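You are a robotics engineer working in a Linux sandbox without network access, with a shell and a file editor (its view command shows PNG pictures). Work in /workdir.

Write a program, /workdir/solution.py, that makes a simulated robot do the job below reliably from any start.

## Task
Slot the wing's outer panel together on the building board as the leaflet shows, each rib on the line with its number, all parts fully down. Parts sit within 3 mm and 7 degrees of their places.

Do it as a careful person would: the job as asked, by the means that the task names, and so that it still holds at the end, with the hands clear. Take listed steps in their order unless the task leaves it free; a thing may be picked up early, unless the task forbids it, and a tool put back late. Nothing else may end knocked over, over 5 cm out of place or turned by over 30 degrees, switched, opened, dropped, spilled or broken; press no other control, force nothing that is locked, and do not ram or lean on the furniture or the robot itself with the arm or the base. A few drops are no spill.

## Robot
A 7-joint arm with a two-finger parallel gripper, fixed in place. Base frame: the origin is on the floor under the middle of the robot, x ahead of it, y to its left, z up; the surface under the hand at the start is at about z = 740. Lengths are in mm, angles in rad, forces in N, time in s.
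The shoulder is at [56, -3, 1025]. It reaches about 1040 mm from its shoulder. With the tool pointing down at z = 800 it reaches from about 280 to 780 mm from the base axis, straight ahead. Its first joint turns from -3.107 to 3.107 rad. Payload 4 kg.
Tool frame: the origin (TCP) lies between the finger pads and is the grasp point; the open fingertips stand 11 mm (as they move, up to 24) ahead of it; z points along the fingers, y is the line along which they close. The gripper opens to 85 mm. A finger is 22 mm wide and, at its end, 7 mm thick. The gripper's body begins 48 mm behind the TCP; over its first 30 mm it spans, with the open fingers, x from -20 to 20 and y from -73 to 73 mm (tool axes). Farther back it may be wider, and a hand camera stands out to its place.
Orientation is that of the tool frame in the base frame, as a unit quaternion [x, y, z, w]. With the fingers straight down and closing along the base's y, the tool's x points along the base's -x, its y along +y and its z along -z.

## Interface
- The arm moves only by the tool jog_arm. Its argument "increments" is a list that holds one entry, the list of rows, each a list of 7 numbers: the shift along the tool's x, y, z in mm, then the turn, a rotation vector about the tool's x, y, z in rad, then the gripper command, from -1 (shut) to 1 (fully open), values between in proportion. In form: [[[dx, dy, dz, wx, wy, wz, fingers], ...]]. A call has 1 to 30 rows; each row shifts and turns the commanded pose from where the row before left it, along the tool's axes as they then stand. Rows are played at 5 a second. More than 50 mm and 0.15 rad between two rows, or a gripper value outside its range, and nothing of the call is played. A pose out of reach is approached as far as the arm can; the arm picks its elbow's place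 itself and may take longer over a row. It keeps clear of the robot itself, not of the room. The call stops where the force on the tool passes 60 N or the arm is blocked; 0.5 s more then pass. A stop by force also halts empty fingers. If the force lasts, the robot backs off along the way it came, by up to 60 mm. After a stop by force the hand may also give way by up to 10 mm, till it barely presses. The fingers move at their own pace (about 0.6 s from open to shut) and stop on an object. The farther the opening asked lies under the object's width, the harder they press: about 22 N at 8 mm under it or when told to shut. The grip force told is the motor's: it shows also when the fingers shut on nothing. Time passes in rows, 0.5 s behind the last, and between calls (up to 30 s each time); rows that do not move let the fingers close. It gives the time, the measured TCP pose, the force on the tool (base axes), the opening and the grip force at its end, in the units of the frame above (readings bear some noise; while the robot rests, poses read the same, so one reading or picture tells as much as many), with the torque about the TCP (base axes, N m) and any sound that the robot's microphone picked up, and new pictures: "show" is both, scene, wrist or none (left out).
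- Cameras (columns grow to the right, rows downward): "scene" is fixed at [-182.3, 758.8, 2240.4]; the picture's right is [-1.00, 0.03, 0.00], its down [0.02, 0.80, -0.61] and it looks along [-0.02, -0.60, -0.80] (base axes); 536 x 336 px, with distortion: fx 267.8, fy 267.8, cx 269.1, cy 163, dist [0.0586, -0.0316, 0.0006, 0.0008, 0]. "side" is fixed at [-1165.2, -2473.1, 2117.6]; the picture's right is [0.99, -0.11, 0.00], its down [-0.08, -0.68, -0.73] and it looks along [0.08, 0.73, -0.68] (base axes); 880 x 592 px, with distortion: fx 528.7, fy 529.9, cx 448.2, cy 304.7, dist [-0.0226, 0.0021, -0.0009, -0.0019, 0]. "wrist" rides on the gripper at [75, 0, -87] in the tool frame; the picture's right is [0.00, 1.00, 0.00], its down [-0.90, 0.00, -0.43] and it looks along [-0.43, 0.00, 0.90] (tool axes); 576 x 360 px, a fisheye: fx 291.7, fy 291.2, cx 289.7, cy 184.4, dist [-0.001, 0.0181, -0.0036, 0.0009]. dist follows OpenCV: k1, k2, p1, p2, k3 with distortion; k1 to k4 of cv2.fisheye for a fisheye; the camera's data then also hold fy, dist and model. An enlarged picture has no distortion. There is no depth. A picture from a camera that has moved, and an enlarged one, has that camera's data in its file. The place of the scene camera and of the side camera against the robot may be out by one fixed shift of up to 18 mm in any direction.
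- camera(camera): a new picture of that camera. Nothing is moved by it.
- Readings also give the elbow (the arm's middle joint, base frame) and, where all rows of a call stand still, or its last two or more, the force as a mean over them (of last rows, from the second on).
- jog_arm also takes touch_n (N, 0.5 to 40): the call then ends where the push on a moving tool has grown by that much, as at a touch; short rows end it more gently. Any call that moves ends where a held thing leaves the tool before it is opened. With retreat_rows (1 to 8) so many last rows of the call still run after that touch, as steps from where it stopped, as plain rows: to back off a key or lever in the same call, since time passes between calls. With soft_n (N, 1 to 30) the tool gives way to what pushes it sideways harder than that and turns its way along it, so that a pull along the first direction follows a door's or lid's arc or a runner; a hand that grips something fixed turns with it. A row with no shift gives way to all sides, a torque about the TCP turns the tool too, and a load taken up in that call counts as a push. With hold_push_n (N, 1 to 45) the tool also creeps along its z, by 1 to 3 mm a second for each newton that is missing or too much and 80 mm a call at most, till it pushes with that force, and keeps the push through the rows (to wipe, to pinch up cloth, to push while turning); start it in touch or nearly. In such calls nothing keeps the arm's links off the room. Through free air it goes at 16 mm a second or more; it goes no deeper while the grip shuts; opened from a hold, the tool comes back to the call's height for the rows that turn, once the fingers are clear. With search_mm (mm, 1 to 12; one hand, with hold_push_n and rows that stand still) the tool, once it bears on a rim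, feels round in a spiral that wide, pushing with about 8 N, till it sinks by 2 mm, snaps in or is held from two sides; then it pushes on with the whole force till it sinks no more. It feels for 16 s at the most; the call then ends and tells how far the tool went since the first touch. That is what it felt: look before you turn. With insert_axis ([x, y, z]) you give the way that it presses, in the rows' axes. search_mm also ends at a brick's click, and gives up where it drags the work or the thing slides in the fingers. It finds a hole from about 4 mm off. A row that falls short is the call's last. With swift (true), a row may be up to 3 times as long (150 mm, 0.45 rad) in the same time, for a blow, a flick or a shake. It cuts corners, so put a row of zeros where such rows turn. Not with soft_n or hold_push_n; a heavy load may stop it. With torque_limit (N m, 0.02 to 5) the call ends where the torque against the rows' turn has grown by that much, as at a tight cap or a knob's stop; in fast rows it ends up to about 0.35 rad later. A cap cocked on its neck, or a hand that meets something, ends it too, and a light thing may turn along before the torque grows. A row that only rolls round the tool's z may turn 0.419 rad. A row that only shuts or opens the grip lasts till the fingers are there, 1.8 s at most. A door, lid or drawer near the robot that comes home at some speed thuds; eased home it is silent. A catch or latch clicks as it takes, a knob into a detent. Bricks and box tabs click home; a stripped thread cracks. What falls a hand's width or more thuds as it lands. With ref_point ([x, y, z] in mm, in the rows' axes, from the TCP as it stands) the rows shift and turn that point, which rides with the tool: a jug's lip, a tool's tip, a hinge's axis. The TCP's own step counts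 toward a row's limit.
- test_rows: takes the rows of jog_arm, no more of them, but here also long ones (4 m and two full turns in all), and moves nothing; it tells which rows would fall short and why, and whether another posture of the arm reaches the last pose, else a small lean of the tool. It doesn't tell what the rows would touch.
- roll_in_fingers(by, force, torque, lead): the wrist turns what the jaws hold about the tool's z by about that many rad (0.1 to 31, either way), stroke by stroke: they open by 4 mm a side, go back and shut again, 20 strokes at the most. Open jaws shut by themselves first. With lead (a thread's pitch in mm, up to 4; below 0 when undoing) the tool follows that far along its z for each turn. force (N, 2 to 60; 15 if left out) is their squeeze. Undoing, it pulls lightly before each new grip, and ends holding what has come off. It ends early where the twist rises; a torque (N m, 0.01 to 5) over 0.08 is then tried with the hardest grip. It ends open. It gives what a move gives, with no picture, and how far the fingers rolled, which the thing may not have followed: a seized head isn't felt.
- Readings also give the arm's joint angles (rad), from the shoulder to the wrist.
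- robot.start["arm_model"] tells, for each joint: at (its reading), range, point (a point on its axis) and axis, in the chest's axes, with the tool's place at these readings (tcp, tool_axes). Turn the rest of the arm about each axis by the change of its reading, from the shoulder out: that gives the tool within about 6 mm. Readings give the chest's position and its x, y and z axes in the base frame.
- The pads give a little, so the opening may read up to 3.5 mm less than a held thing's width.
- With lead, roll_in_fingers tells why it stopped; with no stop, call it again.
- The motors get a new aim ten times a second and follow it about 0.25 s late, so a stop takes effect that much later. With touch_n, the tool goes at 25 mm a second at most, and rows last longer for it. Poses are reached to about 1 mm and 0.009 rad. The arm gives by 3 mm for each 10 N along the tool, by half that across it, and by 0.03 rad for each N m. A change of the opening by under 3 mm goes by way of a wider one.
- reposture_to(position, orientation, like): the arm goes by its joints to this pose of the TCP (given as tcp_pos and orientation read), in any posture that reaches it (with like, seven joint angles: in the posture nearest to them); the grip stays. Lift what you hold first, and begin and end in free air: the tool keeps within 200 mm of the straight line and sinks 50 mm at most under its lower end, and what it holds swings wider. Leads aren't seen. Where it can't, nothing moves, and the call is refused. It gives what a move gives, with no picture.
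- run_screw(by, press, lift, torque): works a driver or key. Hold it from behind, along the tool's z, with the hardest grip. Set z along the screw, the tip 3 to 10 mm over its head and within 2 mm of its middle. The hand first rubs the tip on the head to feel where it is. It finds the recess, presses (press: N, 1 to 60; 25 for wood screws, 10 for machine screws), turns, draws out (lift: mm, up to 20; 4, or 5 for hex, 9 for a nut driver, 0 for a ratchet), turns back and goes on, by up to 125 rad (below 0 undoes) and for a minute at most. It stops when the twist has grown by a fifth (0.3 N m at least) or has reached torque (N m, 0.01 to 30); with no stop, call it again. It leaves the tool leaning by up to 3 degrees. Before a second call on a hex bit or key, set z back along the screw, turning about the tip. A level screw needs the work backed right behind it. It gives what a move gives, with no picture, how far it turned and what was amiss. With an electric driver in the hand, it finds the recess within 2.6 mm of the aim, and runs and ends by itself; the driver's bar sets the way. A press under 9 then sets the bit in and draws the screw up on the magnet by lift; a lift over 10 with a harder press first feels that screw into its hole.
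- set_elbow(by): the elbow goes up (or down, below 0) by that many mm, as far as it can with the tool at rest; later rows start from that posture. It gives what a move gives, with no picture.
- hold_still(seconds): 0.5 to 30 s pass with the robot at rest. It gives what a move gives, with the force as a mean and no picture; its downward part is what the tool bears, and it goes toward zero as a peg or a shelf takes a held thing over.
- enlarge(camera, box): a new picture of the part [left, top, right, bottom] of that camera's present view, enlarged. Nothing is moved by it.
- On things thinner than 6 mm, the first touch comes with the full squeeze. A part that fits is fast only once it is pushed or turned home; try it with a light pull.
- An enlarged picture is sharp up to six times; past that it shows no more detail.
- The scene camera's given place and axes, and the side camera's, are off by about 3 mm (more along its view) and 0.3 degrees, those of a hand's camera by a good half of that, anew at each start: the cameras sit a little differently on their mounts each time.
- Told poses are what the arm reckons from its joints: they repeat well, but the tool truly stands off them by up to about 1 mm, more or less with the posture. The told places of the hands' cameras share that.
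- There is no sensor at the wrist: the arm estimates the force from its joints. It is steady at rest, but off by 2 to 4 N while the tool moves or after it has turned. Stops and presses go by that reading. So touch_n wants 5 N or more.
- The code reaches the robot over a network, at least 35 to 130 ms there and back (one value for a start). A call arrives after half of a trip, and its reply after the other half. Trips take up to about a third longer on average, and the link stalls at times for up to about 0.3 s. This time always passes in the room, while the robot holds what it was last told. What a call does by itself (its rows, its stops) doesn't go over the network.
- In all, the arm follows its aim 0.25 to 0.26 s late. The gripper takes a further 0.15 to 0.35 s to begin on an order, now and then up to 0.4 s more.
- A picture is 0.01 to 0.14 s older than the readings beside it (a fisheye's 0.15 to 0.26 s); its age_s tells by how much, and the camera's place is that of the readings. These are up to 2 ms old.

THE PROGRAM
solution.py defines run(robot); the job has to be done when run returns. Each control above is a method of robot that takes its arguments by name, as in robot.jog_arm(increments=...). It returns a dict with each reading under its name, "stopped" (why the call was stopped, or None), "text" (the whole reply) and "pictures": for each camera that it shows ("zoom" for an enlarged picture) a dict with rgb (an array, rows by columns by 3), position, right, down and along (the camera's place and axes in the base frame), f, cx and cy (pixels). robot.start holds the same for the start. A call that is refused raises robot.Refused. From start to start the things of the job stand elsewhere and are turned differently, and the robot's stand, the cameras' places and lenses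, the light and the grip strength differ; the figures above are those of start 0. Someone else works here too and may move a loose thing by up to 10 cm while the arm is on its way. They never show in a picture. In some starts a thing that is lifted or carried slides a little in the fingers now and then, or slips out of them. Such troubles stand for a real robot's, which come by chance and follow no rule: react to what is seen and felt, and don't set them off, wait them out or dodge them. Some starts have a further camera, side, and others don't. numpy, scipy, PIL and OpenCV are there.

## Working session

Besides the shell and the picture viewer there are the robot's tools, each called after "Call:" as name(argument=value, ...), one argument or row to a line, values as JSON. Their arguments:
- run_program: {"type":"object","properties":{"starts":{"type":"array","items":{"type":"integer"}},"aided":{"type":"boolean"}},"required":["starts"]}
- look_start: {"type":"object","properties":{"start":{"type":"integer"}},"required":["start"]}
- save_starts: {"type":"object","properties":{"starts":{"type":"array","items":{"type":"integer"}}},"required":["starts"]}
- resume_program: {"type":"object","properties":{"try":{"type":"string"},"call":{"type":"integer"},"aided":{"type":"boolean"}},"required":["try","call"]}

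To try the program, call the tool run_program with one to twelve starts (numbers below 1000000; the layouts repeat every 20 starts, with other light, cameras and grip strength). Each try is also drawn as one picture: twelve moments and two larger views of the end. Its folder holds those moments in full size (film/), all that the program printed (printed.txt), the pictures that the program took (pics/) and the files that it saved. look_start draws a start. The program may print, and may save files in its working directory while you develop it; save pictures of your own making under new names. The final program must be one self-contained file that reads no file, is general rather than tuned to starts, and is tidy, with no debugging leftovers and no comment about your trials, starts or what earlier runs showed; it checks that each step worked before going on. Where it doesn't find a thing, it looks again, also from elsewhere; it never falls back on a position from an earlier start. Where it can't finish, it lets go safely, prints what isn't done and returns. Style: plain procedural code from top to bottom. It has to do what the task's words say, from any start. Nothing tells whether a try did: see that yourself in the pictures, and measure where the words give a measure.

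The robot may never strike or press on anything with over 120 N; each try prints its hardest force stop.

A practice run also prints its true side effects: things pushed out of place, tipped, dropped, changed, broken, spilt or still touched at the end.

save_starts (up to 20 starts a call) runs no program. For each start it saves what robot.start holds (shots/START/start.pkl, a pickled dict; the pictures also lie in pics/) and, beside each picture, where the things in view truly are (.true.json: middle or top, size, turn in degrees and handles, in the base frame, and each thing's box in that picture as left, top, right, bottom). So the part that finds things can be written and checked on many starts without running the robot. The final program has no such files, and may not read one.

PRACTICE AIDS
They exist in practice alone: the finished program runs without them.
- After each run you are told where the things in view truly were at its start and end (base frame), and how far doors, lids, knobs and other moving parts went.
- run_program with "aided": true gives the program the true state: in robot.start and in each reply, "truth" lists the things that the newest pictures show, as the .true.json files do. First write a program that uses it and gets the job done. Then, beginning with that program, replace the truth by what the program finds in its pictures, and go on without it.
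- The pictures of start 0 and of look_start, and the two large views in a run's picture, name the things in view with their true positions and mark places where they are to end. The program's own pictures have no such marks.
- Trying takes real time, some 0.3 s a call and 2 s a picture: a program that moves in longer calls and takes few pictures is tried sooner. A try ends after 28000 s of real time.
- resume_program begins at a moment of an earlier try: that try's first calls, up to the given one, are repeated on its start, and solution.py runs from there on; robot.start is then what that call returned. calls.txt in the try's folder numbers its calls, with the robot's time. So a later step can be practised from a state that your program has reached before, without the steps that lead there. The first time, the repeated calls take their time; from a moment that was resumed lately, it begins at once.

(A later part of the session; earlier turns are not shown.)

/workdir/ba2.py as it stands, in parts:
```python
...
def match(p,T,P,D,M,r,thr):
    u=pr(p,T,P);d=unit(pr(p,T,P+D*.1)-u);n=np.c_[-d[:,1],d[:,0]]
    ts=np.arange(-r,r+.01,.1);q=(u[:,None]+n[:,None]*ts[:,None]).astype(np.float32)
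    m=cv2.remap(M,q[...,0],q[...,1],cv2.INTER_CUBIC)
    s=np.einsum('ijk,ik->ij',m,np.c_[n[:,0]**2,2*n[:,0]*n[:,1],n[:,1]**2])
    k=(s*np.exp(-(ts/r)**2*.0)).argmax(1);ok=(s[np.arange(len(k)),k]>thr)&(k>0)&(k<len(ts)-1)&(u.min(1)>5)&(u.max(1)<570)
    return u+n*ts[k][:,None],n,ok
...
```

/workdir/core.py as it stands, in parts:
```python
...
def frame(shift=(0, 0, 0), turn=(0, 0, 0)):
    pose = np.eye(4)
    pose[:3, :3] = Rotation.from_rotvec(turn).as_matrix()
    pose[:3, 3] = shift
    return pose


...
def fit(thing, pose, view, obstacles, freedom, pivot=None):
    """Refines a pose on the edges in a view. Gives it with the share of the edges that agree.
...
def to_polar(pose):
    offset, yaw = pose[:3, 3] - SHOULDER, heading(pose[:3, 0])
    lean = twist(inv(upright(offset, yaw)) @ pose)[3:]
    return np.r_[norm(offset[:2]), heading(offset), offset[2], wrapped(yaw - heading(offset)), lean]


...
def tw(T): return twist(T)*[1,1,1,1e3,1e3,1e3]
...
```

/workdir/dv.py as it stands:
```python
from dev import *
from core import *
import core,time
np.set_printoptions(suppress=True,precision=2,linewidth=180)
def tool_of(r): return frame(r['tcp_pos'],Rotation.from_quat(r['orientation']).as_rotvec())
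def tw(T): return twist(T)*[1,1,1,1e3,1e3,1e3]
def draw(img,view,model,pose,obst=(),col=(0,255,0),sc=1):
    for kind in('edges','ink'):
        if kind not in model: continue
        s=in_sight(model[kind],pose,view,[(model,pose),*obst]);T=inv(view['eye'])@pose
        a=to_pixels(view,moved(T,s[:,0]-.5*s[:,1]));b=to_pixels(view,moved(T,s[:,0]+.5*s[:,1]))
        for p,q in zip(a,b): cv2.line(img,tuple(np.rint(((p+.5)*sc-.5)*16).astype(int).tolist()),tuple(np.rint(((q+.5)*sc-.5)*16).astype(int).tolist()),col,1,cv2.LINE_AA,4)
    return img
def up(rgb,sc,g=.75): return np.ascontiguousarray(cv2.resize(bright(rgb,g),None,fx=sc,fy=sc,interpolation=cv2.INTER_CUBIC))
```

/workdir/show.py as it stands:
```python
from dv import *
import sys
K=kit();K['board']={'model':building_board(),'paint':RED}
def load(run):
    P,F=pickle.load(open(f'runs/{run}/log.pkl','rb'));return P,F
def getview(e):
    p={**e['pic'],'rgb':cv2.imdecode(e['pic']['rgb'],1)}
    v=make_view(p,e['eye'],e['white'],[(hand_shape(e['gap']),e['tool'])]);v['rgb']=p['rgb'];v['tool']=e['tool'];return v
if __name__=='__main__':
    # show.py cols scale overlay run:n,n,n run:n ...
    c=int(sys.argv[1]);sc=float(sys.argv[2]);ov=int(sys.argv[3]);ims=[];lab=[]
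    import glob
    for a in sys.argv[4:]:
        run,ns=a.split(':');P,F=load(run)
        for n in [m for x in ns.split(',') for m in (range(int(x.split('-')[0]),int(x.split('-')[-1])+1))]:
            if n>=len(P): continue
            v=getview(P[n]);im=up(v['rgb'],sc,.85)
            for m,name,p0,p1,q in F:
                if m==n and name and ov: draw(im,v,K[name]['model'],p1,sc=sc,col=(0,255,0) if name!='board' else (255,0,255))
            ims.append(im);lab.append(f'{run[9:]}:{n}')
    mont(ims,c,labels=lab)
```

Call:
run_program(
  starts=[11,19],
  aided=true,
)

```text
start 11: the program ran to its end; ended at 212 s after 107 calls; force stops 0; side effects: none; picture: runs/012_start11/film.png
truly, at the start (base frame, mm): main spar middle [192.0, 422.0, 761.0], turned -44.0 degrees; thin spar cap middle [208.0, 438.0, 754.0], turned -44.0 degrees; leading edge middle [223.0, 454.0, 758.0], turned -44.0 degrees; rear spar middle [240.0, 472.0, 758.0], turned -44.0 degrees; trailing edge middle [259.0, 492.0, 757.0], turned -44.0 degrees; top spar middle [278.0, 512.0, 755.0], turned -44.0 degrees; wing rib middle [565.0, 406.0, 761.0], turned -43.0 degrees; wing rib middle [583.0, 383.0, 761.0], turned -43.0 degrees; wing rib middle [609.0, 370.0, 761.0], turned -43.0 degrees; wing rib middle [625.0, 347.0, 761.0], turned -43.0 degrees; wing rib middle [643.0, 324.0, 761.0], turned -43.0 degrees; wing rib middle [668.0, 311.0, 761.0], turned -43.0 degrees; wing rib middle [686.0, 288.0, 761.0], turned -43.0 degrees; wing rib middle [710.0, 273.0, 761.0], turned -43.0 degrees; wing rib middle [725.0, 248.0, 761.0], turned -43.0 degrees; wing rib middle [748.0, 232.0, 761.0], turned -43.0 degrees
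truly, at the end (base frame, mm): main spar middle [343.0, 589.0, 764.0], turned -45.0 degrees; thin spar cap middle [208.0, 438.0, 754.0], turned -44.0 degrees; leading edge middle [314.0, 559.0, 761.0], turned -43.0 degrees; rear spar middle [387.0, 633.0, 761.0], turned -45.0 degrees; trailing edge middle [260.0, 493.0, 757.0], turned -44.0 degrees; top spar middle [279.0, 512.0, 755.0], turned -44.0 degrees; wing rib middle [565.0, 406.0, 761.0], turned -43.0 degrees; wing rib middle [583.0, 383.0, 761.0], turned -43.0 degrees; wing rib middle [609.0, 370.0, 761.0], turned -43.0 degrees; wing rib middle [625.0, 347.0, 761.0], turned -43.0 degrees; wing rib middle [643.0, 324.0, 761.0], turned -43.0 degrees; wing rib middle [668.0, 311.0, 761.0], turned -43.0 degrees; wing rib middle [686.0, 288.0, 761.0], turned -43.0 degrees; wing rib middle [710.0, 273.0, 761.0], turned -43.0 degrees; wing rib middle [725.0, 248.0, 761.0], turned -43.0 degrees; wing rib middle [748.0, 232.0, 761.0], turned -43.0 degrees
CRASH

start 19: the program ran to its end; ended at 212 s after 112 calls; force stops 0; side effects: wp trail is still touched; picture: runs/012_start19/film.png
truly, at the start (base frame, mm): main spar middle [292.0, 253.0, 761.0], turned -91.0 degrees; thin spar cap middle [314.0, 253.0, 754.0], turned -91.0 degrees; leading edge middle [337.0, 252.0, 758.0], turned -91.0 degrees; rear spar middle [361.0, 252.0, 758.0], turned -91.0 degrees; trailing edge middle [389.0, 251.0, 757.0], turned -91.0 degrees; top spar middle [416.0, 251.0, 755.0], turned -91.0 degrees; wing rib middle [544.0, -71.0, 761.0], turned -90.0 degrees; wing rib middle [539.0, -99.0, 761.0], turned -90.0 degrees; wing rib middle [547.0, -127.0, 761.0], turned -90.0 degrees; wing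 rib middle [541.0, -155.0, 761.0], turned -90.0 degrees; wing rib middle [536.0, -183.0, 761.0], turned -90.0 degrees; wing rib middle [544.0, -211.0, 761.0], turned -90.0 degrees; wing rib middle [539.0, -239.0, 761.0], turned -90.0 degrees; wing rib middle [545.0, -267.0, 761.0], turned -90.0 degrees; wing rib middle [537.0, -295.0, 761.0], turned -90.0 degrees; wing rib middle [541.0, -323.0, 761.0], turned -90.0 degrees
truly, at the end (base frame, mm): main spar middle [509.0, 224.0, 764.0], turned -90.0 degrees; thin spar cap middle [316.0, 253.0, 754.0], turned -91.0 degrees; leading edge middle [467.0, 224.0, 761.0], turned -88.0 degrees; rear spar middle [571.0, 225.0, 761.0], turned -90.0 degrees; trailing edge middle [496.0, 222.0, 829.0], turned -100.0 degrees; top spar middle [418.0, 251.0, 755.0], turned -91.0 degrees; wing rib middle [544.0, -71.0, 761.0], turned -90.0 degrees; wing rib middle [539.0, -99.0, 761.0], turned -90.0 degrees; wing rib middle [547.0, -127.0, 761.0], turned -90.0 degrees; wing rib middle [541.0, -155.0, 761.0], turned -90.0 degrees; wing rib middle [536.0, -183.0, 761.0], turned -90.0 degrees; wing rib middle [544.0, -211.0, 761.0], turned -90.0 degrees; wing rib middle [539.0, -239.0, 761.0], turned -90.0 degrees; wing rib middle [545.0, -267.0, 761.0], turned -90.0 degrees; wing rib middle [537.0, -295.0, 761.0], turned -90.0 degrees; wing rib middle [541.0, -323.0, 761.0], turned -90.0 degrees
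CRASH
```

```bash
cd /workdir && cat > rd.py <<'E'
from dv import *
import sys
R=pickle.load(open(f'runs/{sys.argv[1]}/read.pkl','rb'));a,b=map(float,sys.argv[2:4]);last=None
for t,T,q,g,f,x in R:
    if a<t<b and (last is None or abs(np.subtract(q,last)).max()>float(sys.argv[4]) or x): print(t,to_polar(T)[[0,1,2,3,5]].round(2).tolist(),np.round(q,2).tolist(),g,x[:200]);last=q
E
python3 rd.py 012_start11 40 140 0.15; python3 rd.py 012_start19 100 203 0.15; grep refused runs/012*/notes.txt | cut -c1-200
```

```text
42.1 [650.0, 1.0, -196.4, -1.71, 0.0] [1.22, 1.05, 0.59, 0.94, -0.52, 1.27, -1.44] 85.3 
45.7 [676.52, 1.17, -185.6, -1.91, 0.48] [1.48, 1.33, 0.78, 0.36, -0.29, 1.68, -1.93] 85.3 
55.1 [440.14, 1.23, 28.7, 0.0, 0.35] [1.38, 0.08, 0.18, 1.82, -0.03, 0.9, 0.03] 85.3 
64.2 [623.36, 0.49, 28.5, -0.0, 0.35] [0.75, 0.53, 0.47, 1.22, -0.3, 1.1, 0.2] 85.3 
72.3 [496.42, 0.56, 19.6, -0.0, 0.35] [0.91, 0.22, 0.45, 1.69, -0.15, 0.9, 0.14] 85.3 
82.9 [423.84, 0.29, 23.9, 0.0, 0.35] [0.8, 0.04, 0.54, 1.88, -0.05, 0.88, 0.06] 85.3 
87.8 [433.6, 1.28, -114.9, -0.47, 0.1] [1.48, 0.39, 0.22, 1.86, -0.05, 0.81, -0.44] 0.0 
92.1 [442.59, 1.27, -210.8, 1.11, -0.0] [1.12, 0.64, -0.22, 1.83, 0.21, 0.7, 0.93] 9.9 
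99.9 [661.11, 1.1, -199.4, 1.26, 0.0] [1.02, 1.06, -0.21, 0.85, 0.19, 1.25, 1.17] 4.1 
116.8 [566.98, 1.18, -144.5, -0.39, 0.7] [1.84, 0.62, 0.66, 2.04, -0.44, -0.02, -0.16] 0.0 
121.4 [566.86, 1.18, -94.3, -0.39, 0.7] [2.11, 0.66, 1.1, 2.0, -1.14, 0.28, 0.52] 0.0 
123.3 [496.34, 1.22, -118.4, -0.41, 0.1] [1.91, 0.74, 1.14, 1.68, -0.74, 1.11, 0.23] 0.0 
127.6 [505.81, 1.21, -212.5, 1.18, 0.0] [1.59, 0.8, 0.64, 1.62, -0.57, 0.92, 1.65] 9.9 
135.5 [719.68, 1.07, -200.3, 1.29, -0.0] [1.13, 1.32, 0.59, 0.26, -0.56, 1.61, 1.37] 4.1 
137.9 [712.91, 1.1, -216.8, 1.26, 0.0] [1.2, 1.28, 0.63, 0.43, -0.6, 1.51, 1.4] 4.1 
100.6 [502.49, 0.46, -217.5, 1.11, -0.0] [0.35, 0.74, -0.18, 1.62, 0.18, 0.8, 0.96] 3.8 
113.2 [421.94, 0.56, -143.2, -0.56, 0.7] [1.64, 0.53, 0.94, 2.41, -0.9, -0.13, 0.04] 0.0 
115.7 [421.87, 0.56, -95.0, -0.57, 0.7] [1.97, 0.63, 1.48, 2.35, -1.0, 0.23, 0.22] 0.0 
117.6 [386.08, 0.72, -117.3, -0.73, 0.1] [1.69, 0.65, 1.4, 2.02, -0.72, 1.02, 0.02] 0.0 
121.9 [394.06, 0.7, -211.5, 0.86, -0.01] [1.22, 0.64, 0.75, 2.02, -0.65, 0.74, 1.49] 9.9 
129.4 [564.03, 0.38, -197.8, 1.19, -0.0] [0.76, 0.9, 0.72, 1.38, -0.61, 1.09, 1.63] 3.8 
143.2 [559.28, 0.42, -95.4, 1.16, -0.01] [0.81, 0.77, 0.78, 1.27, -0.52, 1.31, 1.53] 9.9 
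146.2 [559.07, 0.42, -94.8, 1.15, -0.0] [0.54, 0.68, 0.22, 1.26, -0.15, 1.21, 1.26] 9.9 
150.4 [475.1, 0.49, -146.2, -0.49, 0.7] [1.32, 0.53, 0.72, 2.28, -0.99, -0.16, 0.24] 0.0 
153.0 [475.49, 0.49, -94.4, -0.49, 0.7] [1.69, 0.58, 1.27, 2.23, -1.0, 0.18, 0.3] 0.0 
157.6 [475.27, 0.49, -94.8, -0.48, 0.7] [1.58, 0.47, 1.05, 2.23, 0.24, 0.1, -0.92] 0.0 
159.3 [368.74, 0.76, -116.1, -0.78, 0.1] [1.25, 0.3, 0.54, 2.05, -0.12, 0.77, -0.67] 0.0 
163.5 [376.21, 0.74, -213.1, 0.82, 0.0] [0.74, 0.52, 0.02, 2.06, -0.02, 0.56, 0.85] 16.0 
170.5 [469.4, 0.46, -200.9, 1.14, 0.0] [0.47, 0.64, 0.01, 1.74, -0.01, 0.76, 1.15] 9.9 
184.2 [385.01, 0.61, -145.9, -0.58, 0.7] [1.24, 0.37, 0.22, 2.48, -1.37, -0.51, 0.42] 0.0 
188.1 [407.15, 0.67, -118.5, -0.69, 0.1] [0.4, 0.39, -0.42, 1.92, -2.83, -0.81, 2.13] 0.0 
192.3 [415.84, 0.65, -214.8, 0.9, -0.0] [-0.06, 1.01, -1.24, 1.91, -2.04, -1.12, 3.06] 28.2 
199.7 [480.3, 0.55, -180.0, 0.98, 0.0] [-0.02, 1.63, -2.05, 1.66, -1.54, -2.05, 3.06] 22.1 
runs/012_start11/notes.txt:[17] refused it found no way there; nothing moved
runs/012_start19/notes.txt:[17] refused it found no way there; nothing moved
```

```bash
cd /workdir && grep -E "^\[(24|25|26|27)\]" runs/011_start11/notes.txt | cut -c1-130; grep -E "^\[(41|42|45)\]" runs/011_start15/notes.txt | cut -c1-130;  grep -E "^\[(28|29|30)\]" runs/011_start27/notes.txt | cut -c1-130; python3 show.py 3 0.9 1 011_start11:26 011_start15:42,45
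```

```text
[24] check leading edge [  0.4  -0.3  -0.5 -36.2  -3.6  -0.3] 0.8 0.97 0.95 202.7
[25] see trailing edge [ 0.4  0.3  0.1 -5.2 -0.1 -0.3] 1.06 0.99 0.99 208.8
[25] grasp [ -0.5  -3.3 -55.3  -4.4  24.6 350.9] 28.0 0.2
[26] see trailing edge [ 0.2  0.  -0.  -4.9 -0.1 -1.2] 0.56 1.0 1.0 231.3
[26] grasp [ 0.   1.  -0.8 -4.5 -2.   1.4] 22.0 32.4
[26] lifted 22.0
[26] carried 22.0
[27] held trailing edge [ 0.  -0.1  0.2  0.8  0.6 -0.5] 1.0
[27] site [-0.4 -0.4  0.  -0.   0.1  0.7] 0.87
[27]  down -2.94 [-0.6 -0.1  0.2 -0.7 -3.5 -1.5] [0.9, 1.1, 6.5]
[27] seated trailing edge -0.24
[41] see rib 5 [-0.5  0.6  0.2  0.4 -0.4 -2.3] 0.72 0.88 0.88 377.5
[41] grasp [0.2 0.  0.5 2.4 3.1 1.4] 3.0 19.8
[41] lifted 3.0
[41] carried 3.0
[42] held rib 5 [ 0.3 -0.2 -0.8 -0.8  5.8  1. ] 0.82
[42] site [ 0.3  0.   0.   0.1 -0.   0.4] 0.89
[42]  down -2.69 [ 0.3 -0.6 -1.8  2.8  1.5 -0.4] [-1.1, -1.2, 6.3]
[42]  down -0.6 [-0.2 -0.4 -1.9  4.3 -2.2 -0.4] [-3.0, -0.8, 2.4]
[42]  down -2.49 [-0.3 -0.3 -1.8  2.4 -3.  -3. ] [-2.6, -2.9, 5.9]
[42]  down -0.39 [ 0.5 -0.  -1.9  2.8  1.4 -2.2] [-0.7, -1.2, 2.3]
[42]  down -2.79 [ 0.5 -1.1 -1.7  2.8  1.4 -2.2] [-2.6, -2.6, 7.3]
[42]  down -2.68 [ 0.8 -0.5 -1.8  2.8  1.4 -2.2] [-0.2, -1.6, 6.0]
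[42]  down -2.69 [ 0.8 -0.8 -1.8  2.8  1.4 -2.2] [-1.8, -3.1, 5.2]
[42]  down -2.79 [ 0.3  0.3 -1.7  2.   3.3 -2.2] [-0.5, -2.0, 5.5]
[42]  down -2.79 [ 0.5 -0.4 -1.7  2.8  1.5 -0.4] [-1.2, -1.3, 5.4]
[42]  down -1.2 [-0.8 -0.9 -1.8  2.4 -3.  -3. ] [-4.4, -3.8, 4.0]
[42]  down -2.49 [-0.2 -0.6 -1.7  1.7 -1.2 -0.4] [-1.3, -2.0, 6.1]
[42]  down -0.67 [ 1.3 -0.2 -1.9  2.8  1.5 -0.4] [-0.1, 1.1, 2.8]
[42]  down -2.99 [ 0.7 -0.9 -1.5  3.5 -0.4 -3. ] [-2.0, -0.9, 5.3]
[42] seated rib 5 1.51
[42] carried 3.0
[45] check rib 5 [-0.5 -0.9 -1.8  4.6 -2.   0.7] 0.62 0.94 0.93 490.8
[28] see rib 1 [-0.2  0.5  0.3 -1.3 -0.3 -0.9] 0.72 0.8 0.8 235.7
[28] grasp [-0.3 -0.2 -0.1  3.8  0.8 -2. ] 2.8 20.5
[28] lifted 2.8
[28] carried 2.8
[29] held rib 1 [-0.8 -0.4 -0.2 -4.6  6.3  3. ] 0.94
[29] site [ 0.2  0.  -0.1 -0.1  0.3 -0. ] 0.81
[29]  down -0.37 [ 0.  -0.3 -3.4  2.7  4.6 -2.6] [-2.5, -2.3, 6.1]
[29]  down 0.08 [-0.7 -0.1 -3.6  2.4  0.1 -2.6] [-4.0, -5.1, 4.2]
[29]  down -0.77 [-0.1 -0.1 -3.6  1.6  2.  -2.7] [-1.6, -1.6, 5.6]
[29]  down 0.64 [ 0.1 -0.5 -3.6  3.2 -1.8 -4.5] [-1.9, -0.1, 3.4]
[29]  down -0.87 [ 0.1  0.2 -3.6  0.6 -0.7 -2.7] [-1.8, -2.2, 5.5]
[29]  down 0.98 [ 1.   0.3 -3.5  1.6  2.  -2.7] [-1.0, -1.4, 2.6]
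[29]  down -0.97 [ 0.2 -0.2 -3.5  0.6 -0.7 -4.5] [-1.4, -3.3, 6.1]
[29]  down 0.93 [-0.1  0.6 -3.5  1.6  2.  -2.7] [-0.9, -1.5, 3.0]
[29]  down -0.97 [-0.1  0.3 -3.4  3.2 -1.8 -4.5] [-1.0, -2.0, 6.4]
[29]  down -0.35 [-1.6 -0.7 -3.3  1.3 -2.5 -2.7] [-3.9, -5.9, 6.0]
[29]  down -3.5 [ 0.1 -0.2  0.1  3.2 -1.8 -4.5] [-0.6, -0.2, 4.5]
[29] seated rib 1 -0.07
[30] check rib 1 [ 0.7  0.   0.  -1.  -0.1 -0.2] 0.67 0.74 0.74 281.6Traceback (most recent call last):
  File "/workdir/show.py", line 3, in <module>
    K=kit();K['board']={'model':building_board(),'paint':RED}
            ~^^^^^^^^^
TypeError: list indices must be integers or slices, not str
```

View /workdir/pics/a.png

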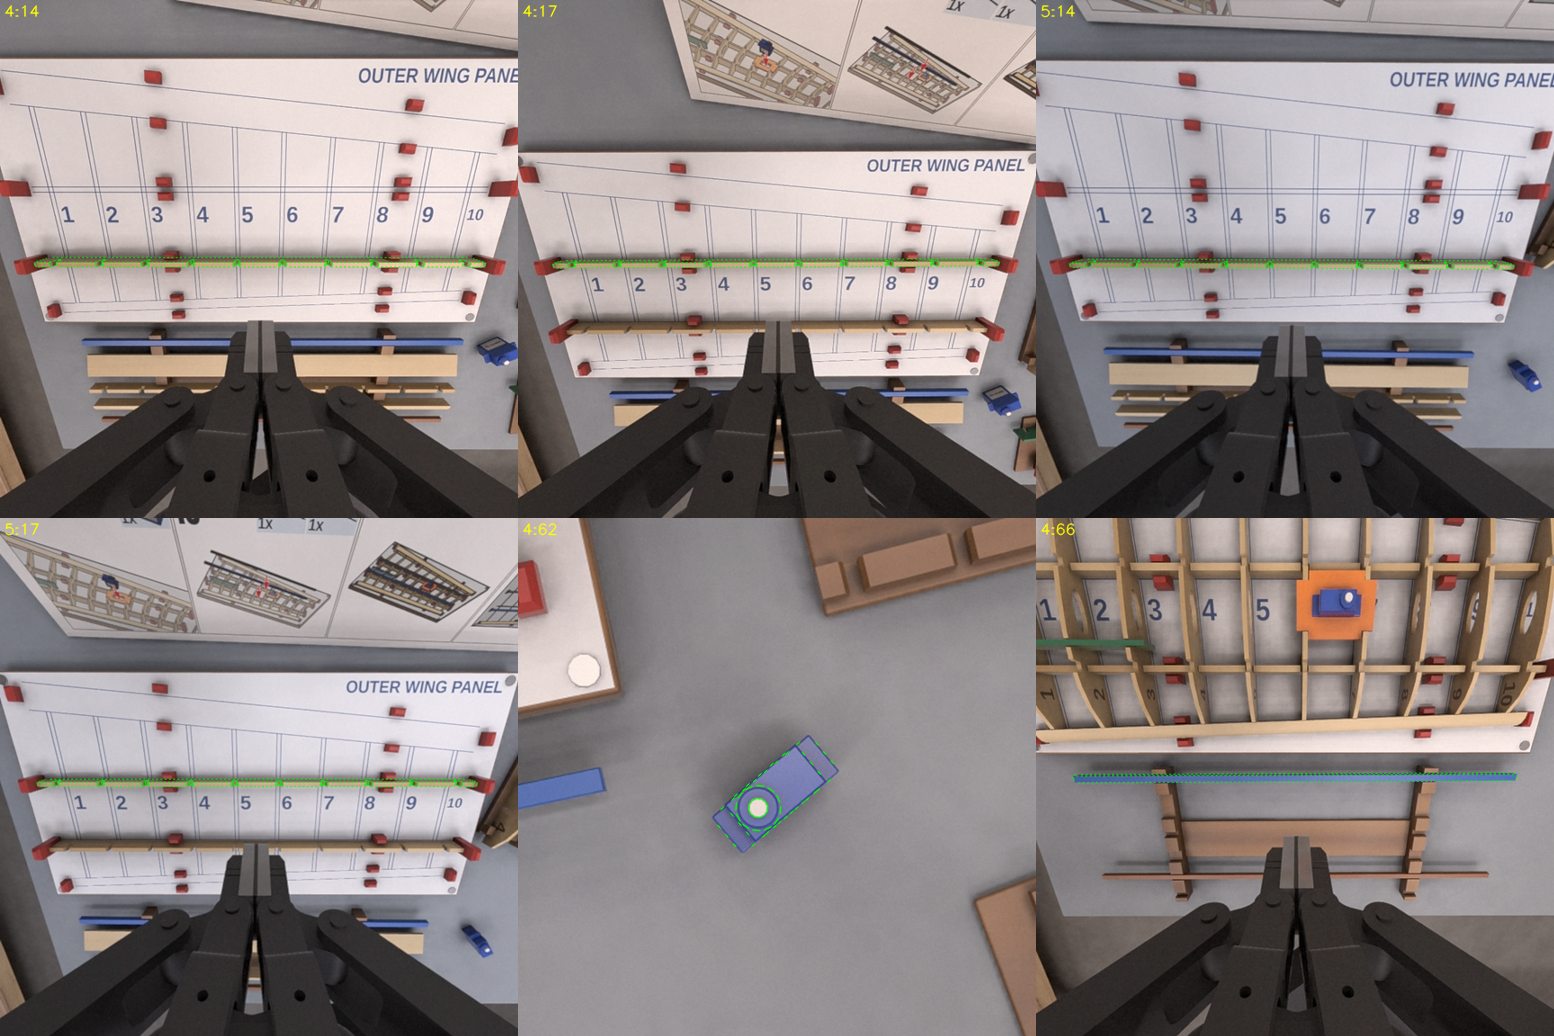

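```bash
cd /workdir && sed -i "s/^K=kit();/K={p['name']:p for p in kit()};/" show.py && grep -E "^\[(28|29)\]" runs/011_start11/notes.txt | cut -c1-130; grep -E "held|seated" runs/011_start15/notes.txt | awk '/held/{h=$0} /seated/{print h, "->", $NF}' | cut -c1-110;  python3 show.py 3 0.9 1 011_start11:28,30,75
```

```text
[28] check trailing edge [ 0.7  0.   0.   4.3 -3.5 -3.5] 0.91 0.91 0.91 257.8
[29] see rib 1 [-0.4 -0.7 -0.1 -0.7  0.   1.1] 0.77 0.89 0.88 265.7
[29] grasp [-0.6 -0.8  0.5  1.8 -1.7 -0.7] 2.8 32.4
[29] lifted 2.8
[29] carried 2.8
[16] held main spar [-0.3  0.1  0.5 -0.3  2.2  1.3] 0.76 -> 0.22
[20] held rear spar [ 1.1  0.1  0.4 -0.6  0.7  1.1] 0.78 -> -0.04
[23] held leading edge [ 0.  -0.  -0.1  1.  -0.1  1. ] 0.96 -> -0.26
[27] held trailing edge [ 0.   0.  -0.1 -0.5  2.5  0.7] 1.0 -> 0.02
[30] held rib 1 [ 0.7 -0.2 -0.1 -0.1  2.9  1.5] 0.88 -> -0.31
[33] held rib 2 [ 0.8 -0.2  0.3 -0.7 -1.3  1.3] 0.87 -> 0.14
[36] held rib 3 [ 0.4 -0.2 -0.5 -1.3  5.2  2. ] 0.93 -> -0.52
[39] held rib 4 [ 0.4 -0.2  0.4 -1.4 -1.5  1.1] 0.84 -> 0.14
[42] held rib 5 [ 0.3 -0.2 -0.8 -0.8  5.8  1. ] 0.82 -> 1.51
[43] held rib 5 [ 0.4 -0.2 -0.7 -0.8  5.3  1. ] 0.85 -> 1.82
[44] held rib 5 [ 0.4 -0.1 -0.6  0.4  4.5  0.9] 0.87 -> 1.69
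[47] held rib 6 [ 0.  -0.1 -0.2  1.8  0.8  0.6] 0.68 -> 3.39
[48] held rib 6 [ 0.2 -0.2 -0.5  1.1  3.4  1.4] 0.69 -> 2.85
[49] held rib 6 [ 1.8 -0.1 -0.2  1.8  0.4  0.7] 0.79 -> 2.88
[52] held rib 7 [ 0.4 -0.2  0.3 -0.5  0.9  1.4] 0.91 -> 0.18
[55] held rib 8 [ 0.5 -0.2 -0.  -1.5  4.5  1.7] 0.98 -> -0.07
[58] held rib 9 [ 0.3 -0.2 -0.1  0.8  0.7  1.1] 0.82 -> 2.22
[59] held rib 9 [ 0.6 -0.2 -0.4  0.2  7.1  1.7] 0.97 -> 1.65
[60] held rib 9 [ 0.3 -0.2  0.1  0.3 -0.5  1. ] 0.83 -> 2.29
[63] held rib 10 [ 0.6 -0.2  0.3 -0.5 -0.4  1.4] 0.99 -> 0.01
[66] held brace [ 0.   0.1  0.1  1.1  1.3 -0. ] 0.93 -> 0.5
[69] held servo tray [ 0.   0.1  0.1  6.8 -0.6 -1.3] 0.96 -> 0.28
[72] held servo [ 0.2 -0.1  0.2 -1.5 -6.8 -0.9] 0.71 -> -0.3
[75] held top spar [ 0.   0.   0.2 -0.1  2.2  0. ] 0.96 -> 0.07
[78] held thin spar cap [ 0.   0.1  0.4 -0.5  2.7  0.8] 0.97 -> 0.57
```

View /workdir/pics/a.png

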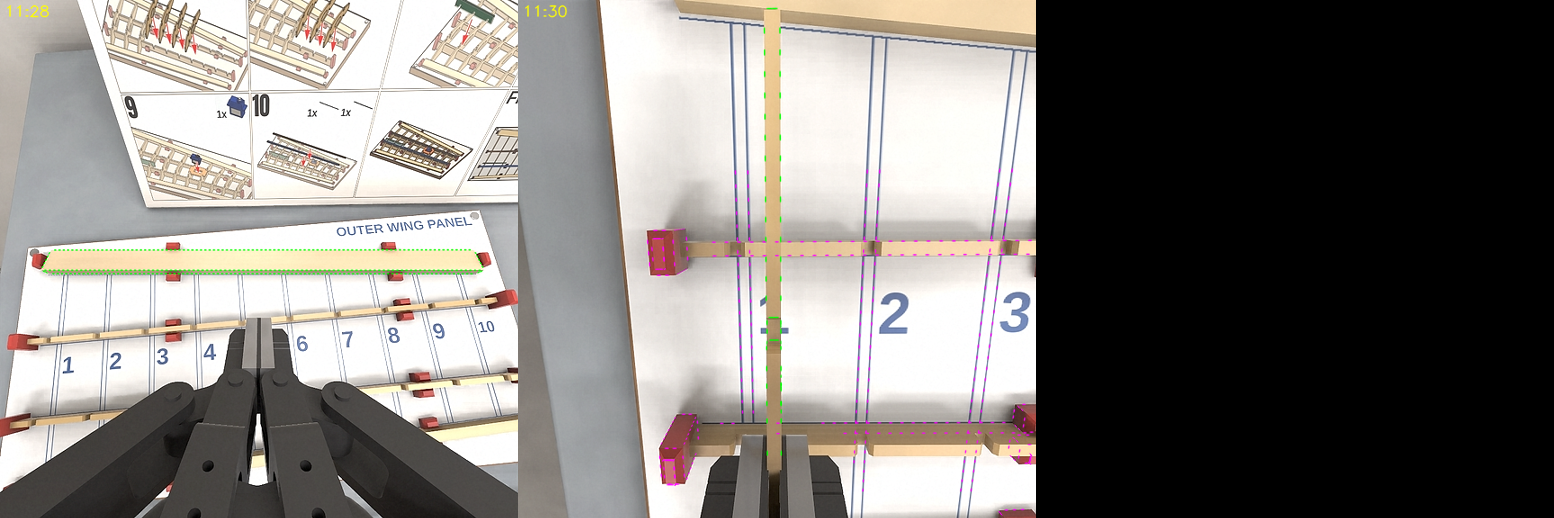

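```bash
cd /workdir && cat > m4.py <<'E'
from show import *
import re
run=sys.argv[1];name=sys.argv[2];P,F=load(run)
for l in open(f'runs/{run}/notes.txt'):
    m=re.match(r'\[(\d+)\] check (rib|thin|top)\S* \S*',l)
    if m:
        n=int(m[1]);v=getview(P[n]);p0=P[n]['poses'][name]
        nb=[(K[k]['model'],p) for k,p in P[n]['poses'].items() if k!=name and p is not None]
        p,q=fit(K[name],p0,v,nb,(1.5,1.5,3,.1,.02,.01));print(m[0],tw(inv(p0)@p).round(1),round(q,2))
E
python3 m4.py 011_start11 "trailing edge"; grep -E "^\[(42)\]" runs/011_start11/notes.txt | cut -c1-100; ls runs/011_start11/film | tail -4;  python3 show.py 3 0.9 0 011_start11:43,58,73
```

```text
[31] check rib 1 [ 1.2 -0.1 -1.6  4.8 -0.5  0.1] 0.95
[34] check rib 2 [ 1.  -0.  -1.4  7.1 -1.5  0.2] 0.93
[37] check rib 3 [-0.  -0.2 -1.5  4.4  0.3  0.2] 0.96
[40] check rib 4 [-0.  -0.2 -1.3  3.6  2.6  0.6] 0.99
[43] check rib 5 [  0.    1.    4.  229.6  -5.7   0.7] 1.0
[46] check rib 6 [-0.  -0.4 -0.7  2.3  2.4  0.8] 0.97
[49] check rib 7 [-0.  -0.3 -0.6  3.1  2.5  0.3] 0.97
[52] check rib 8 [  0.1  -0.9   1.6   6.1 -11.7  -1.5] 0.92
[55] check rib 9 [-0.  -0.3  0.   4.8  1.5  0.2] 0.95
[58] check rib 10 [  0.    2.5  -0.6 257.8  -4.7  -0.8] 1.0
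[70] check top spar [ -0.4   2.8   3.3 317.9   5.4   1. ] 0.91
[73] check thin spar [ -0.3   2.6   3.3 297.1   4.6  -0.4] 0.9
[42] held rib 5 [-0.1 -0.2  0.5 -5.4 -2.2  1.5] 0.97
[42] site [-0.2  0.3 -0.1 -0.   0.   0.4] 0.89
[42]  down 6.71 [ 1.5 -0.1 -9.  -4.8  4.   2.1] [-0.6, -1.5, 3.4]
[42]  down 5.72 [ 1.5 -0.3 -9.2 -3.   4.8  2.1] [0.1, 0.0, 4.8]
[42]  down 4.11 [ 0.4  0.2 -7.9 -5.6  5.9  2.1] [-0.4, -2.7, 5.6]
[42]  down 5.21 [ 0.3 -0.1 -8.2 -4.8  4.   2.1] [-1.7, -2.6, 4.4]
[42]  down 3.61 [ 0.9 -0.2 -8.  -5.9  1.4  2.1] [-1.5, -4.1, 6.4]
[42]  down 5.4 [ 0.9 -0.1 -7.9 -4.8  4.   2.1] [-1.2, -2.5, 3.1]
[42]  down 3.61 [ 0.  -0.3 -7.8 -3.3  0.3 -0.5] [-2.1, -2.8, 5.0]
[42]  down 5.2 [ 0.7  0.6 -8.  -3.3  0.4  2.1] [0.1, -2.8, 3.4]
[42]  down 3.41 [ 0.2 -0.2 -7.8 -3.   4.8 -0.5] [-0.2, -3.6, 5.0]
[42]  down 5.13 [ 0.4  0.2 -9.5 -0.7 -0.7 -0.5] [0.7, -2.5, 3.7]
[42]  down -3.5 [ 0.2 -0.1 -0.2 -1.  -5.2 -0.5] [-0.6, -2.9, 3.6]
[42] seated rib 5 0.21
08_437s.png
09_541s.png
10_705s.png
11_746s.png
```

View /workdir/pics/a.png

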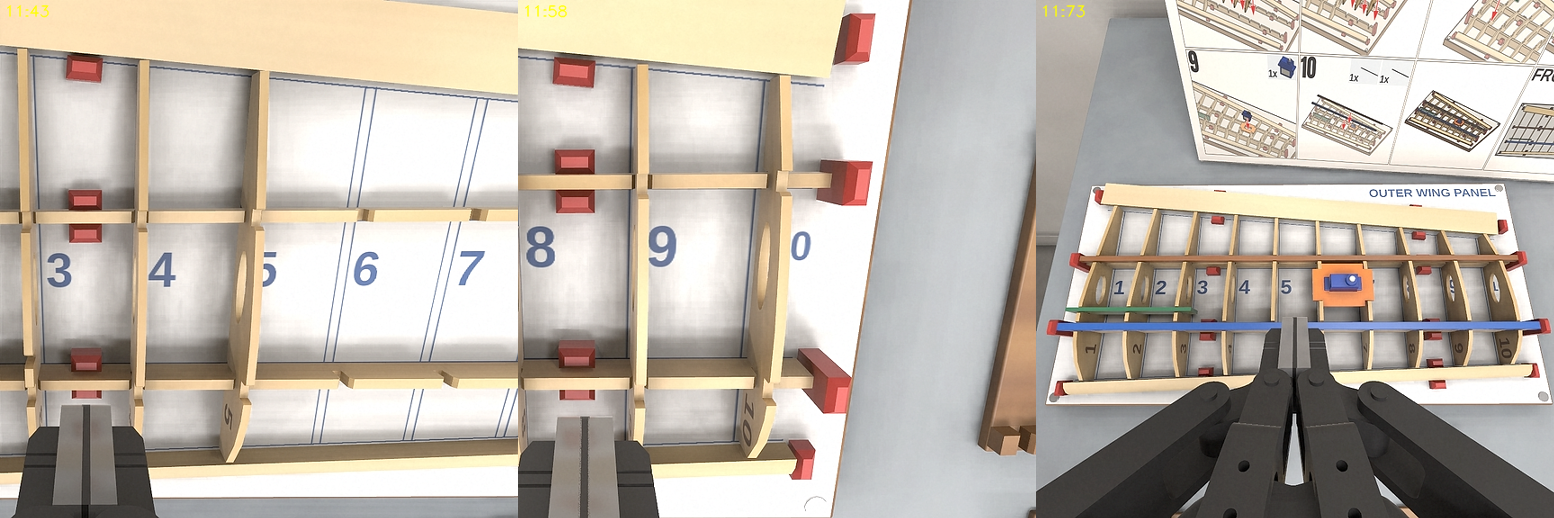

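```bash
cd /workdir && cat > m5.py <<'E'
from show import *
for a in sys.argv[1:]:
    run,ns=a.split(':');P,F=load(run)
    for n,name,p0,p1,q in F:
        if str(n) in ns.split(',') and name!='board':
            v=getview(P[n]);w,x,z=K[name]['grip'];o=[]
            for fr in((2.5,.3,3,.01,.01,.005),(3,.3,3,.01,.05,.005)):
                p,q2=fit(K[name],p0,v,[],fr,(x,0,z));G=frame((x,0,z));o+=[tw(inv(p0@G)@p@G)[[0,2,4]].round(1),round(q2,2)]
            print(run,n,name,round(q,2),*o)
E
python3 m5.py 011_start15:39,42,47,48,52,55,58,59 011_start9:37,45,42; grep -E "TRUTH" runs/011_start9/notes.txt | head -1 | cut -c1-330; grep -vE "down|site|carried|TRUTH" runs/011_start9/notes.txt | awk -F'[][]' '($2>=26 && $2<=28) || ($2>=35 && $2<=37)|| ($2>=44 && $2<=48)' | cut -c1-140; grep -E "TROUBLE|FAILED|EVENT" runs/011_start9/notes.txt | tail -n +7 | cut -c1-140
```

```text
011_start15 39 rib 4 0.84 [0.4 0.5 0.5] 0.84 [ 0.6  3.6 50. ] 0.98
011_start15 42 rib 5 0.82 [ 0.5 -3.2  2.8] 0.85 [ 0.7  0.6 64.3] 0.96
011_start15 47 rib 6 0.68 [ 0.2 -3.9  9.2] 0.86 [ 0.2 -3.8 13.2] 0.85
011_start15 48 rib 6 0.69 [ 0.3 -3.4 -1.1] 0.92 [ 0.3 -3.4 -1.5] 0.91
011_start15 52 rib 7 0.91 [0.4 0.3 1.3] 0.91 [0.4 0.4 1.8] 0.91
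011_start15 55 rib 8 0.98 [0.5 0.  4.7] 0.98 [ 0.5  2.2 35.9] 0.98
011_start15 58 rib 9 0.82 [ 0.3 -0.1  0.3] 0.83 [ 0.2 -0.4 40.3] 0.99
011_start15 59 rib 9 0.97 [ 0.6 -0.8  4.6] 0.97 [ 0.1 -0.1 41.5] 0.97
011_start9 37 rib 3 0.67 [-0.7 -2.4  2.4] 0.77 [-0.2  0.4 64.9] 0.87
011_start9 42 rib 4 0.99 [-0.5 -0.9  0.1] 0.99 [-0.5 -1.  -0.5] 1.0
011_start9 45 rib 5 0.86 [-1.8  0.4  0.3] 0.85 [-1.8  0.6  3. ] 0.83
[28] TRUTH [('main spar', [308.0, 554.0, 764.0], -45.0, 0), ('thin spar cap', [176.0, 423.0, 754.0], -45.0, 0), ('leading edge', [277.0, 525.0, 761.0], -43.0, 0), ('rear spar', [352.0, 597.0, 761.0], -45.0, 0), ('trailing edge', [235.0, 483.0, 761.0], -45.0, 23), ('top spar', [248.0, 496.0, 755.0], -45.0, 0), ('wing rib', [545.0
[26] see trailing edge [-0.2  0.3 -0.  -4.2  0.1  0.3] 1.07 1.0 1.0 246.0
[26] grasp [-0.   0.1 -0.5  2.1 -1.3 -1.2] 22.0 23.1
[26] lifted 22.0
[26] EVENT 256.4 stopped in row 3: the held thing left the tool; the commande [243.1, 490.3, 848.5] 12.2 [-1.6, -3.2, -1.1] {}
[26] TROUBLE trailing edge lost 256.4 [243.1, 490.3, 848.5] [229.8 476.  752.1]
[27] check trailing edge [-1.1  7.4  1.1  1.4 -1.2 -2.6] 0.57 0.2 0.35 264.9
[27] TROUBLE trailing edge not there 264.9 [163.6, 410.4, 873.9] [229.8 476.  752.1]
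[28] FAILED trailing edge
[35] see rib 3 [ 0.3  0.2  0.1 -0.7 -0.3 -0.2] 0.74 0.9 0.9 359.5
[35] grasp [ 0.5  0.4  0.7 -1.1 -1.1  1.7] 2.7 21.3
[35] lifted 0.0
[35] EVENT 368.4 stopped in row 3: the held thing left the tool; the commande [643.6, 292.5, 834.8] 0.0 [0.1, 1.9, 0.3] {}
[35] TROUBLE rib 3 lost 368.4 [643.6, 292.5, 834.8] [625.9 271.4 746. ]
[36] check rib 3 [ 0.3 -0.5 -0.1 -0.3 -2.1  1.2] 0.77 0.9 0.9 372.4
[36] grasp [-0.6 -0.1  1.  -0.6  1.2  1.1] 2.7 21.2
[36] lifted 2.7
[37] held rib 3 [-1.1 -0.1 -0.1  3.7  1.3 -1.1] 0.67
[37] seated rib 3 1.96
[44] see rib 5 [ 0.1 -0.5  0.4 -0.8 -0.4 -1.7] 0.74 0.89 0.89 515.0
[44] grasp [ 0.2 -0.5  0.7 -1.  -1.2 -1.6] 2.7 20.6
[44] lifted 3.0
[45] held rib 5 [-1.8  0.3  0.2  7.8 -1.5  2.5] 0.86
[45] seated rib 5 15.71
[46] held rib 5 [-1.7  0.   0.8  1.6 -7.2  0.6] 0.82
[46] seated rib 5 16.07
[47] held rib 5 [-1.6 -0.  -1.   2.7  8.8  0.2] 0.8
[47] seated rib 5 13.55
[48] check rib 5 [ 0.1  2.4 -3.5 -3.3 18.5 -7.7] 0.5 0.53 0.5 627.3
[48] grasp [-0.2  0.7  0.9  1.4 -1.7  0.7] 2.7 21.5
[48] lifted 2.7
[52] TROUBLE rib 5 lost 748.3 [311.0, 566.7, 831.0] [294.9 571.3 760.7]
[96] FAILED brace
[103] EVENT 1767.0 stopped in row 7: the force on the tool changed by as much a [249.6, 495.8, 784.7] 12.2 [-0.4, -1.1, -0.2] {}
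[103] EVENT 1768.3 stopped in row 3: the force on the tool changed by as much a [249.7, 496.3, 784.6] 12.2 [0.2, -1.1, 3.4] {}
[104] EVENT 1780.7 stopped in row 7: the force on the tool changed by as much a [249.1, 495.6, 784.0] 12.2 [1.1, 0.0, 1.4] {}
[104] EVENT 1782.2 stopped in row 3: the force on the tool changed by as much a [249.6, 495.4, 778.8] 12.2 [-0.2, -1.2, 0.7] {}
[108] FAILED top spar
```

```bash
cd /workdir && python3 show.py 4 0.75 1 011_start9:42,45,47,48,27,28,53 011_start15:47; grep -vE "down|site|carried|TRUTH" runs/011_start9/notes.txt | awk -F'[][]' '($2>=49 && $2<=55) || ($2>=71 && $2<=78)' | cut -c1-110
```

```text
[49] held rib 5 [ 0.1 -0.2 -0.9 -0.1  5.6 -1. ] 0.82
[49] seated rib 5 13.85
[50] held rib 5 [-0.8 -0.2  0.1 -0.5 -1.9 -0.6] 0.87
[50] seated rib 5 14.95
[51] held rib 5 [-0.7 -0.1 -0.9  1.   7.3 -1. ] 0.84
[51] seated rib 5 7.77
[52] check rib 5 [ 3.6  1.9 -2.2 10.1  4.6 -3.9] 0.54 0.57 0.66 739.2
[52] grasp [ 0.3  0.4  0.3 -5.8 -2.8  3.3] 2.7 21.0
[52] lifted 2.7
[52] TROUBLE rib 5 lost 748.3 [311.0, 566.7, 831.0] [294.9 571.3 760.7]
[53] check rib 5 [ -0.7  -1.6  -1.8 -20.8 -19.3  26.5] 0.58 0.59 0.69 752.5
[53] grasp [-0.1  0.3  0.3  1.3  0.2  1.8] 2.7 21.5
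[53] lifted 2.7
[54] held rib 5 [-0.3 -0.1 -0.1  2.1  3.3 -1.6] 0.85
[54] seated rib 5 6.3
[55] held rib 5 [-2.6 -0.2  0.3  1.2 -2.3 -0.8] 0.85
[55] seated rib 5 6.51
[71] held rib 10 [-0.8 -0.  -0.4  5.3  6.1 -2.7] 0.95
[71] seated rib 10 -0.41
[72] check rib 10 [ 0.8 -0.8 -0.1 -0.  -2.   0.5] 0.64 0.91 0.91 1000.9
[73] see brace [ 0.3  0.   0.1 -0.8  0.   0.5] 0.92 0.95 0.95 1005.3
[73] grasp [ 0.  -0.6  0.   0.1  1.8 -1.1] 2.7 21.4
[73] lifted 2.7
[74] held brace [ 0.2  0.2  0.1  0.5 -0.5 -2.7] 1.0
[74] seated brace 7.08
[75] held brace [ 0.2  0.2  0.1 -2.1  0.2 -1.8] 1.0
[75] seated brace 7.02
[76] held brace [ 0.2  0.2  0.1 -2.   0.3 -1.7] 0.89
[76] seated brace 7.15
[77] check brace [ 0.7 -0.  -0.5 15.1 -1.2  7.6] 0.86 0.99 0.98 1121.8
[77] grasp [-0.  -0.4  0.2 -2.1  2.5  3.3] 2.7 20.7
[77] lifted 2.7
[78] held brace [ 1.7  0.2  0.4 -2.6  0.7 -2.3] 0.79
[78] seated brace 6.2
```

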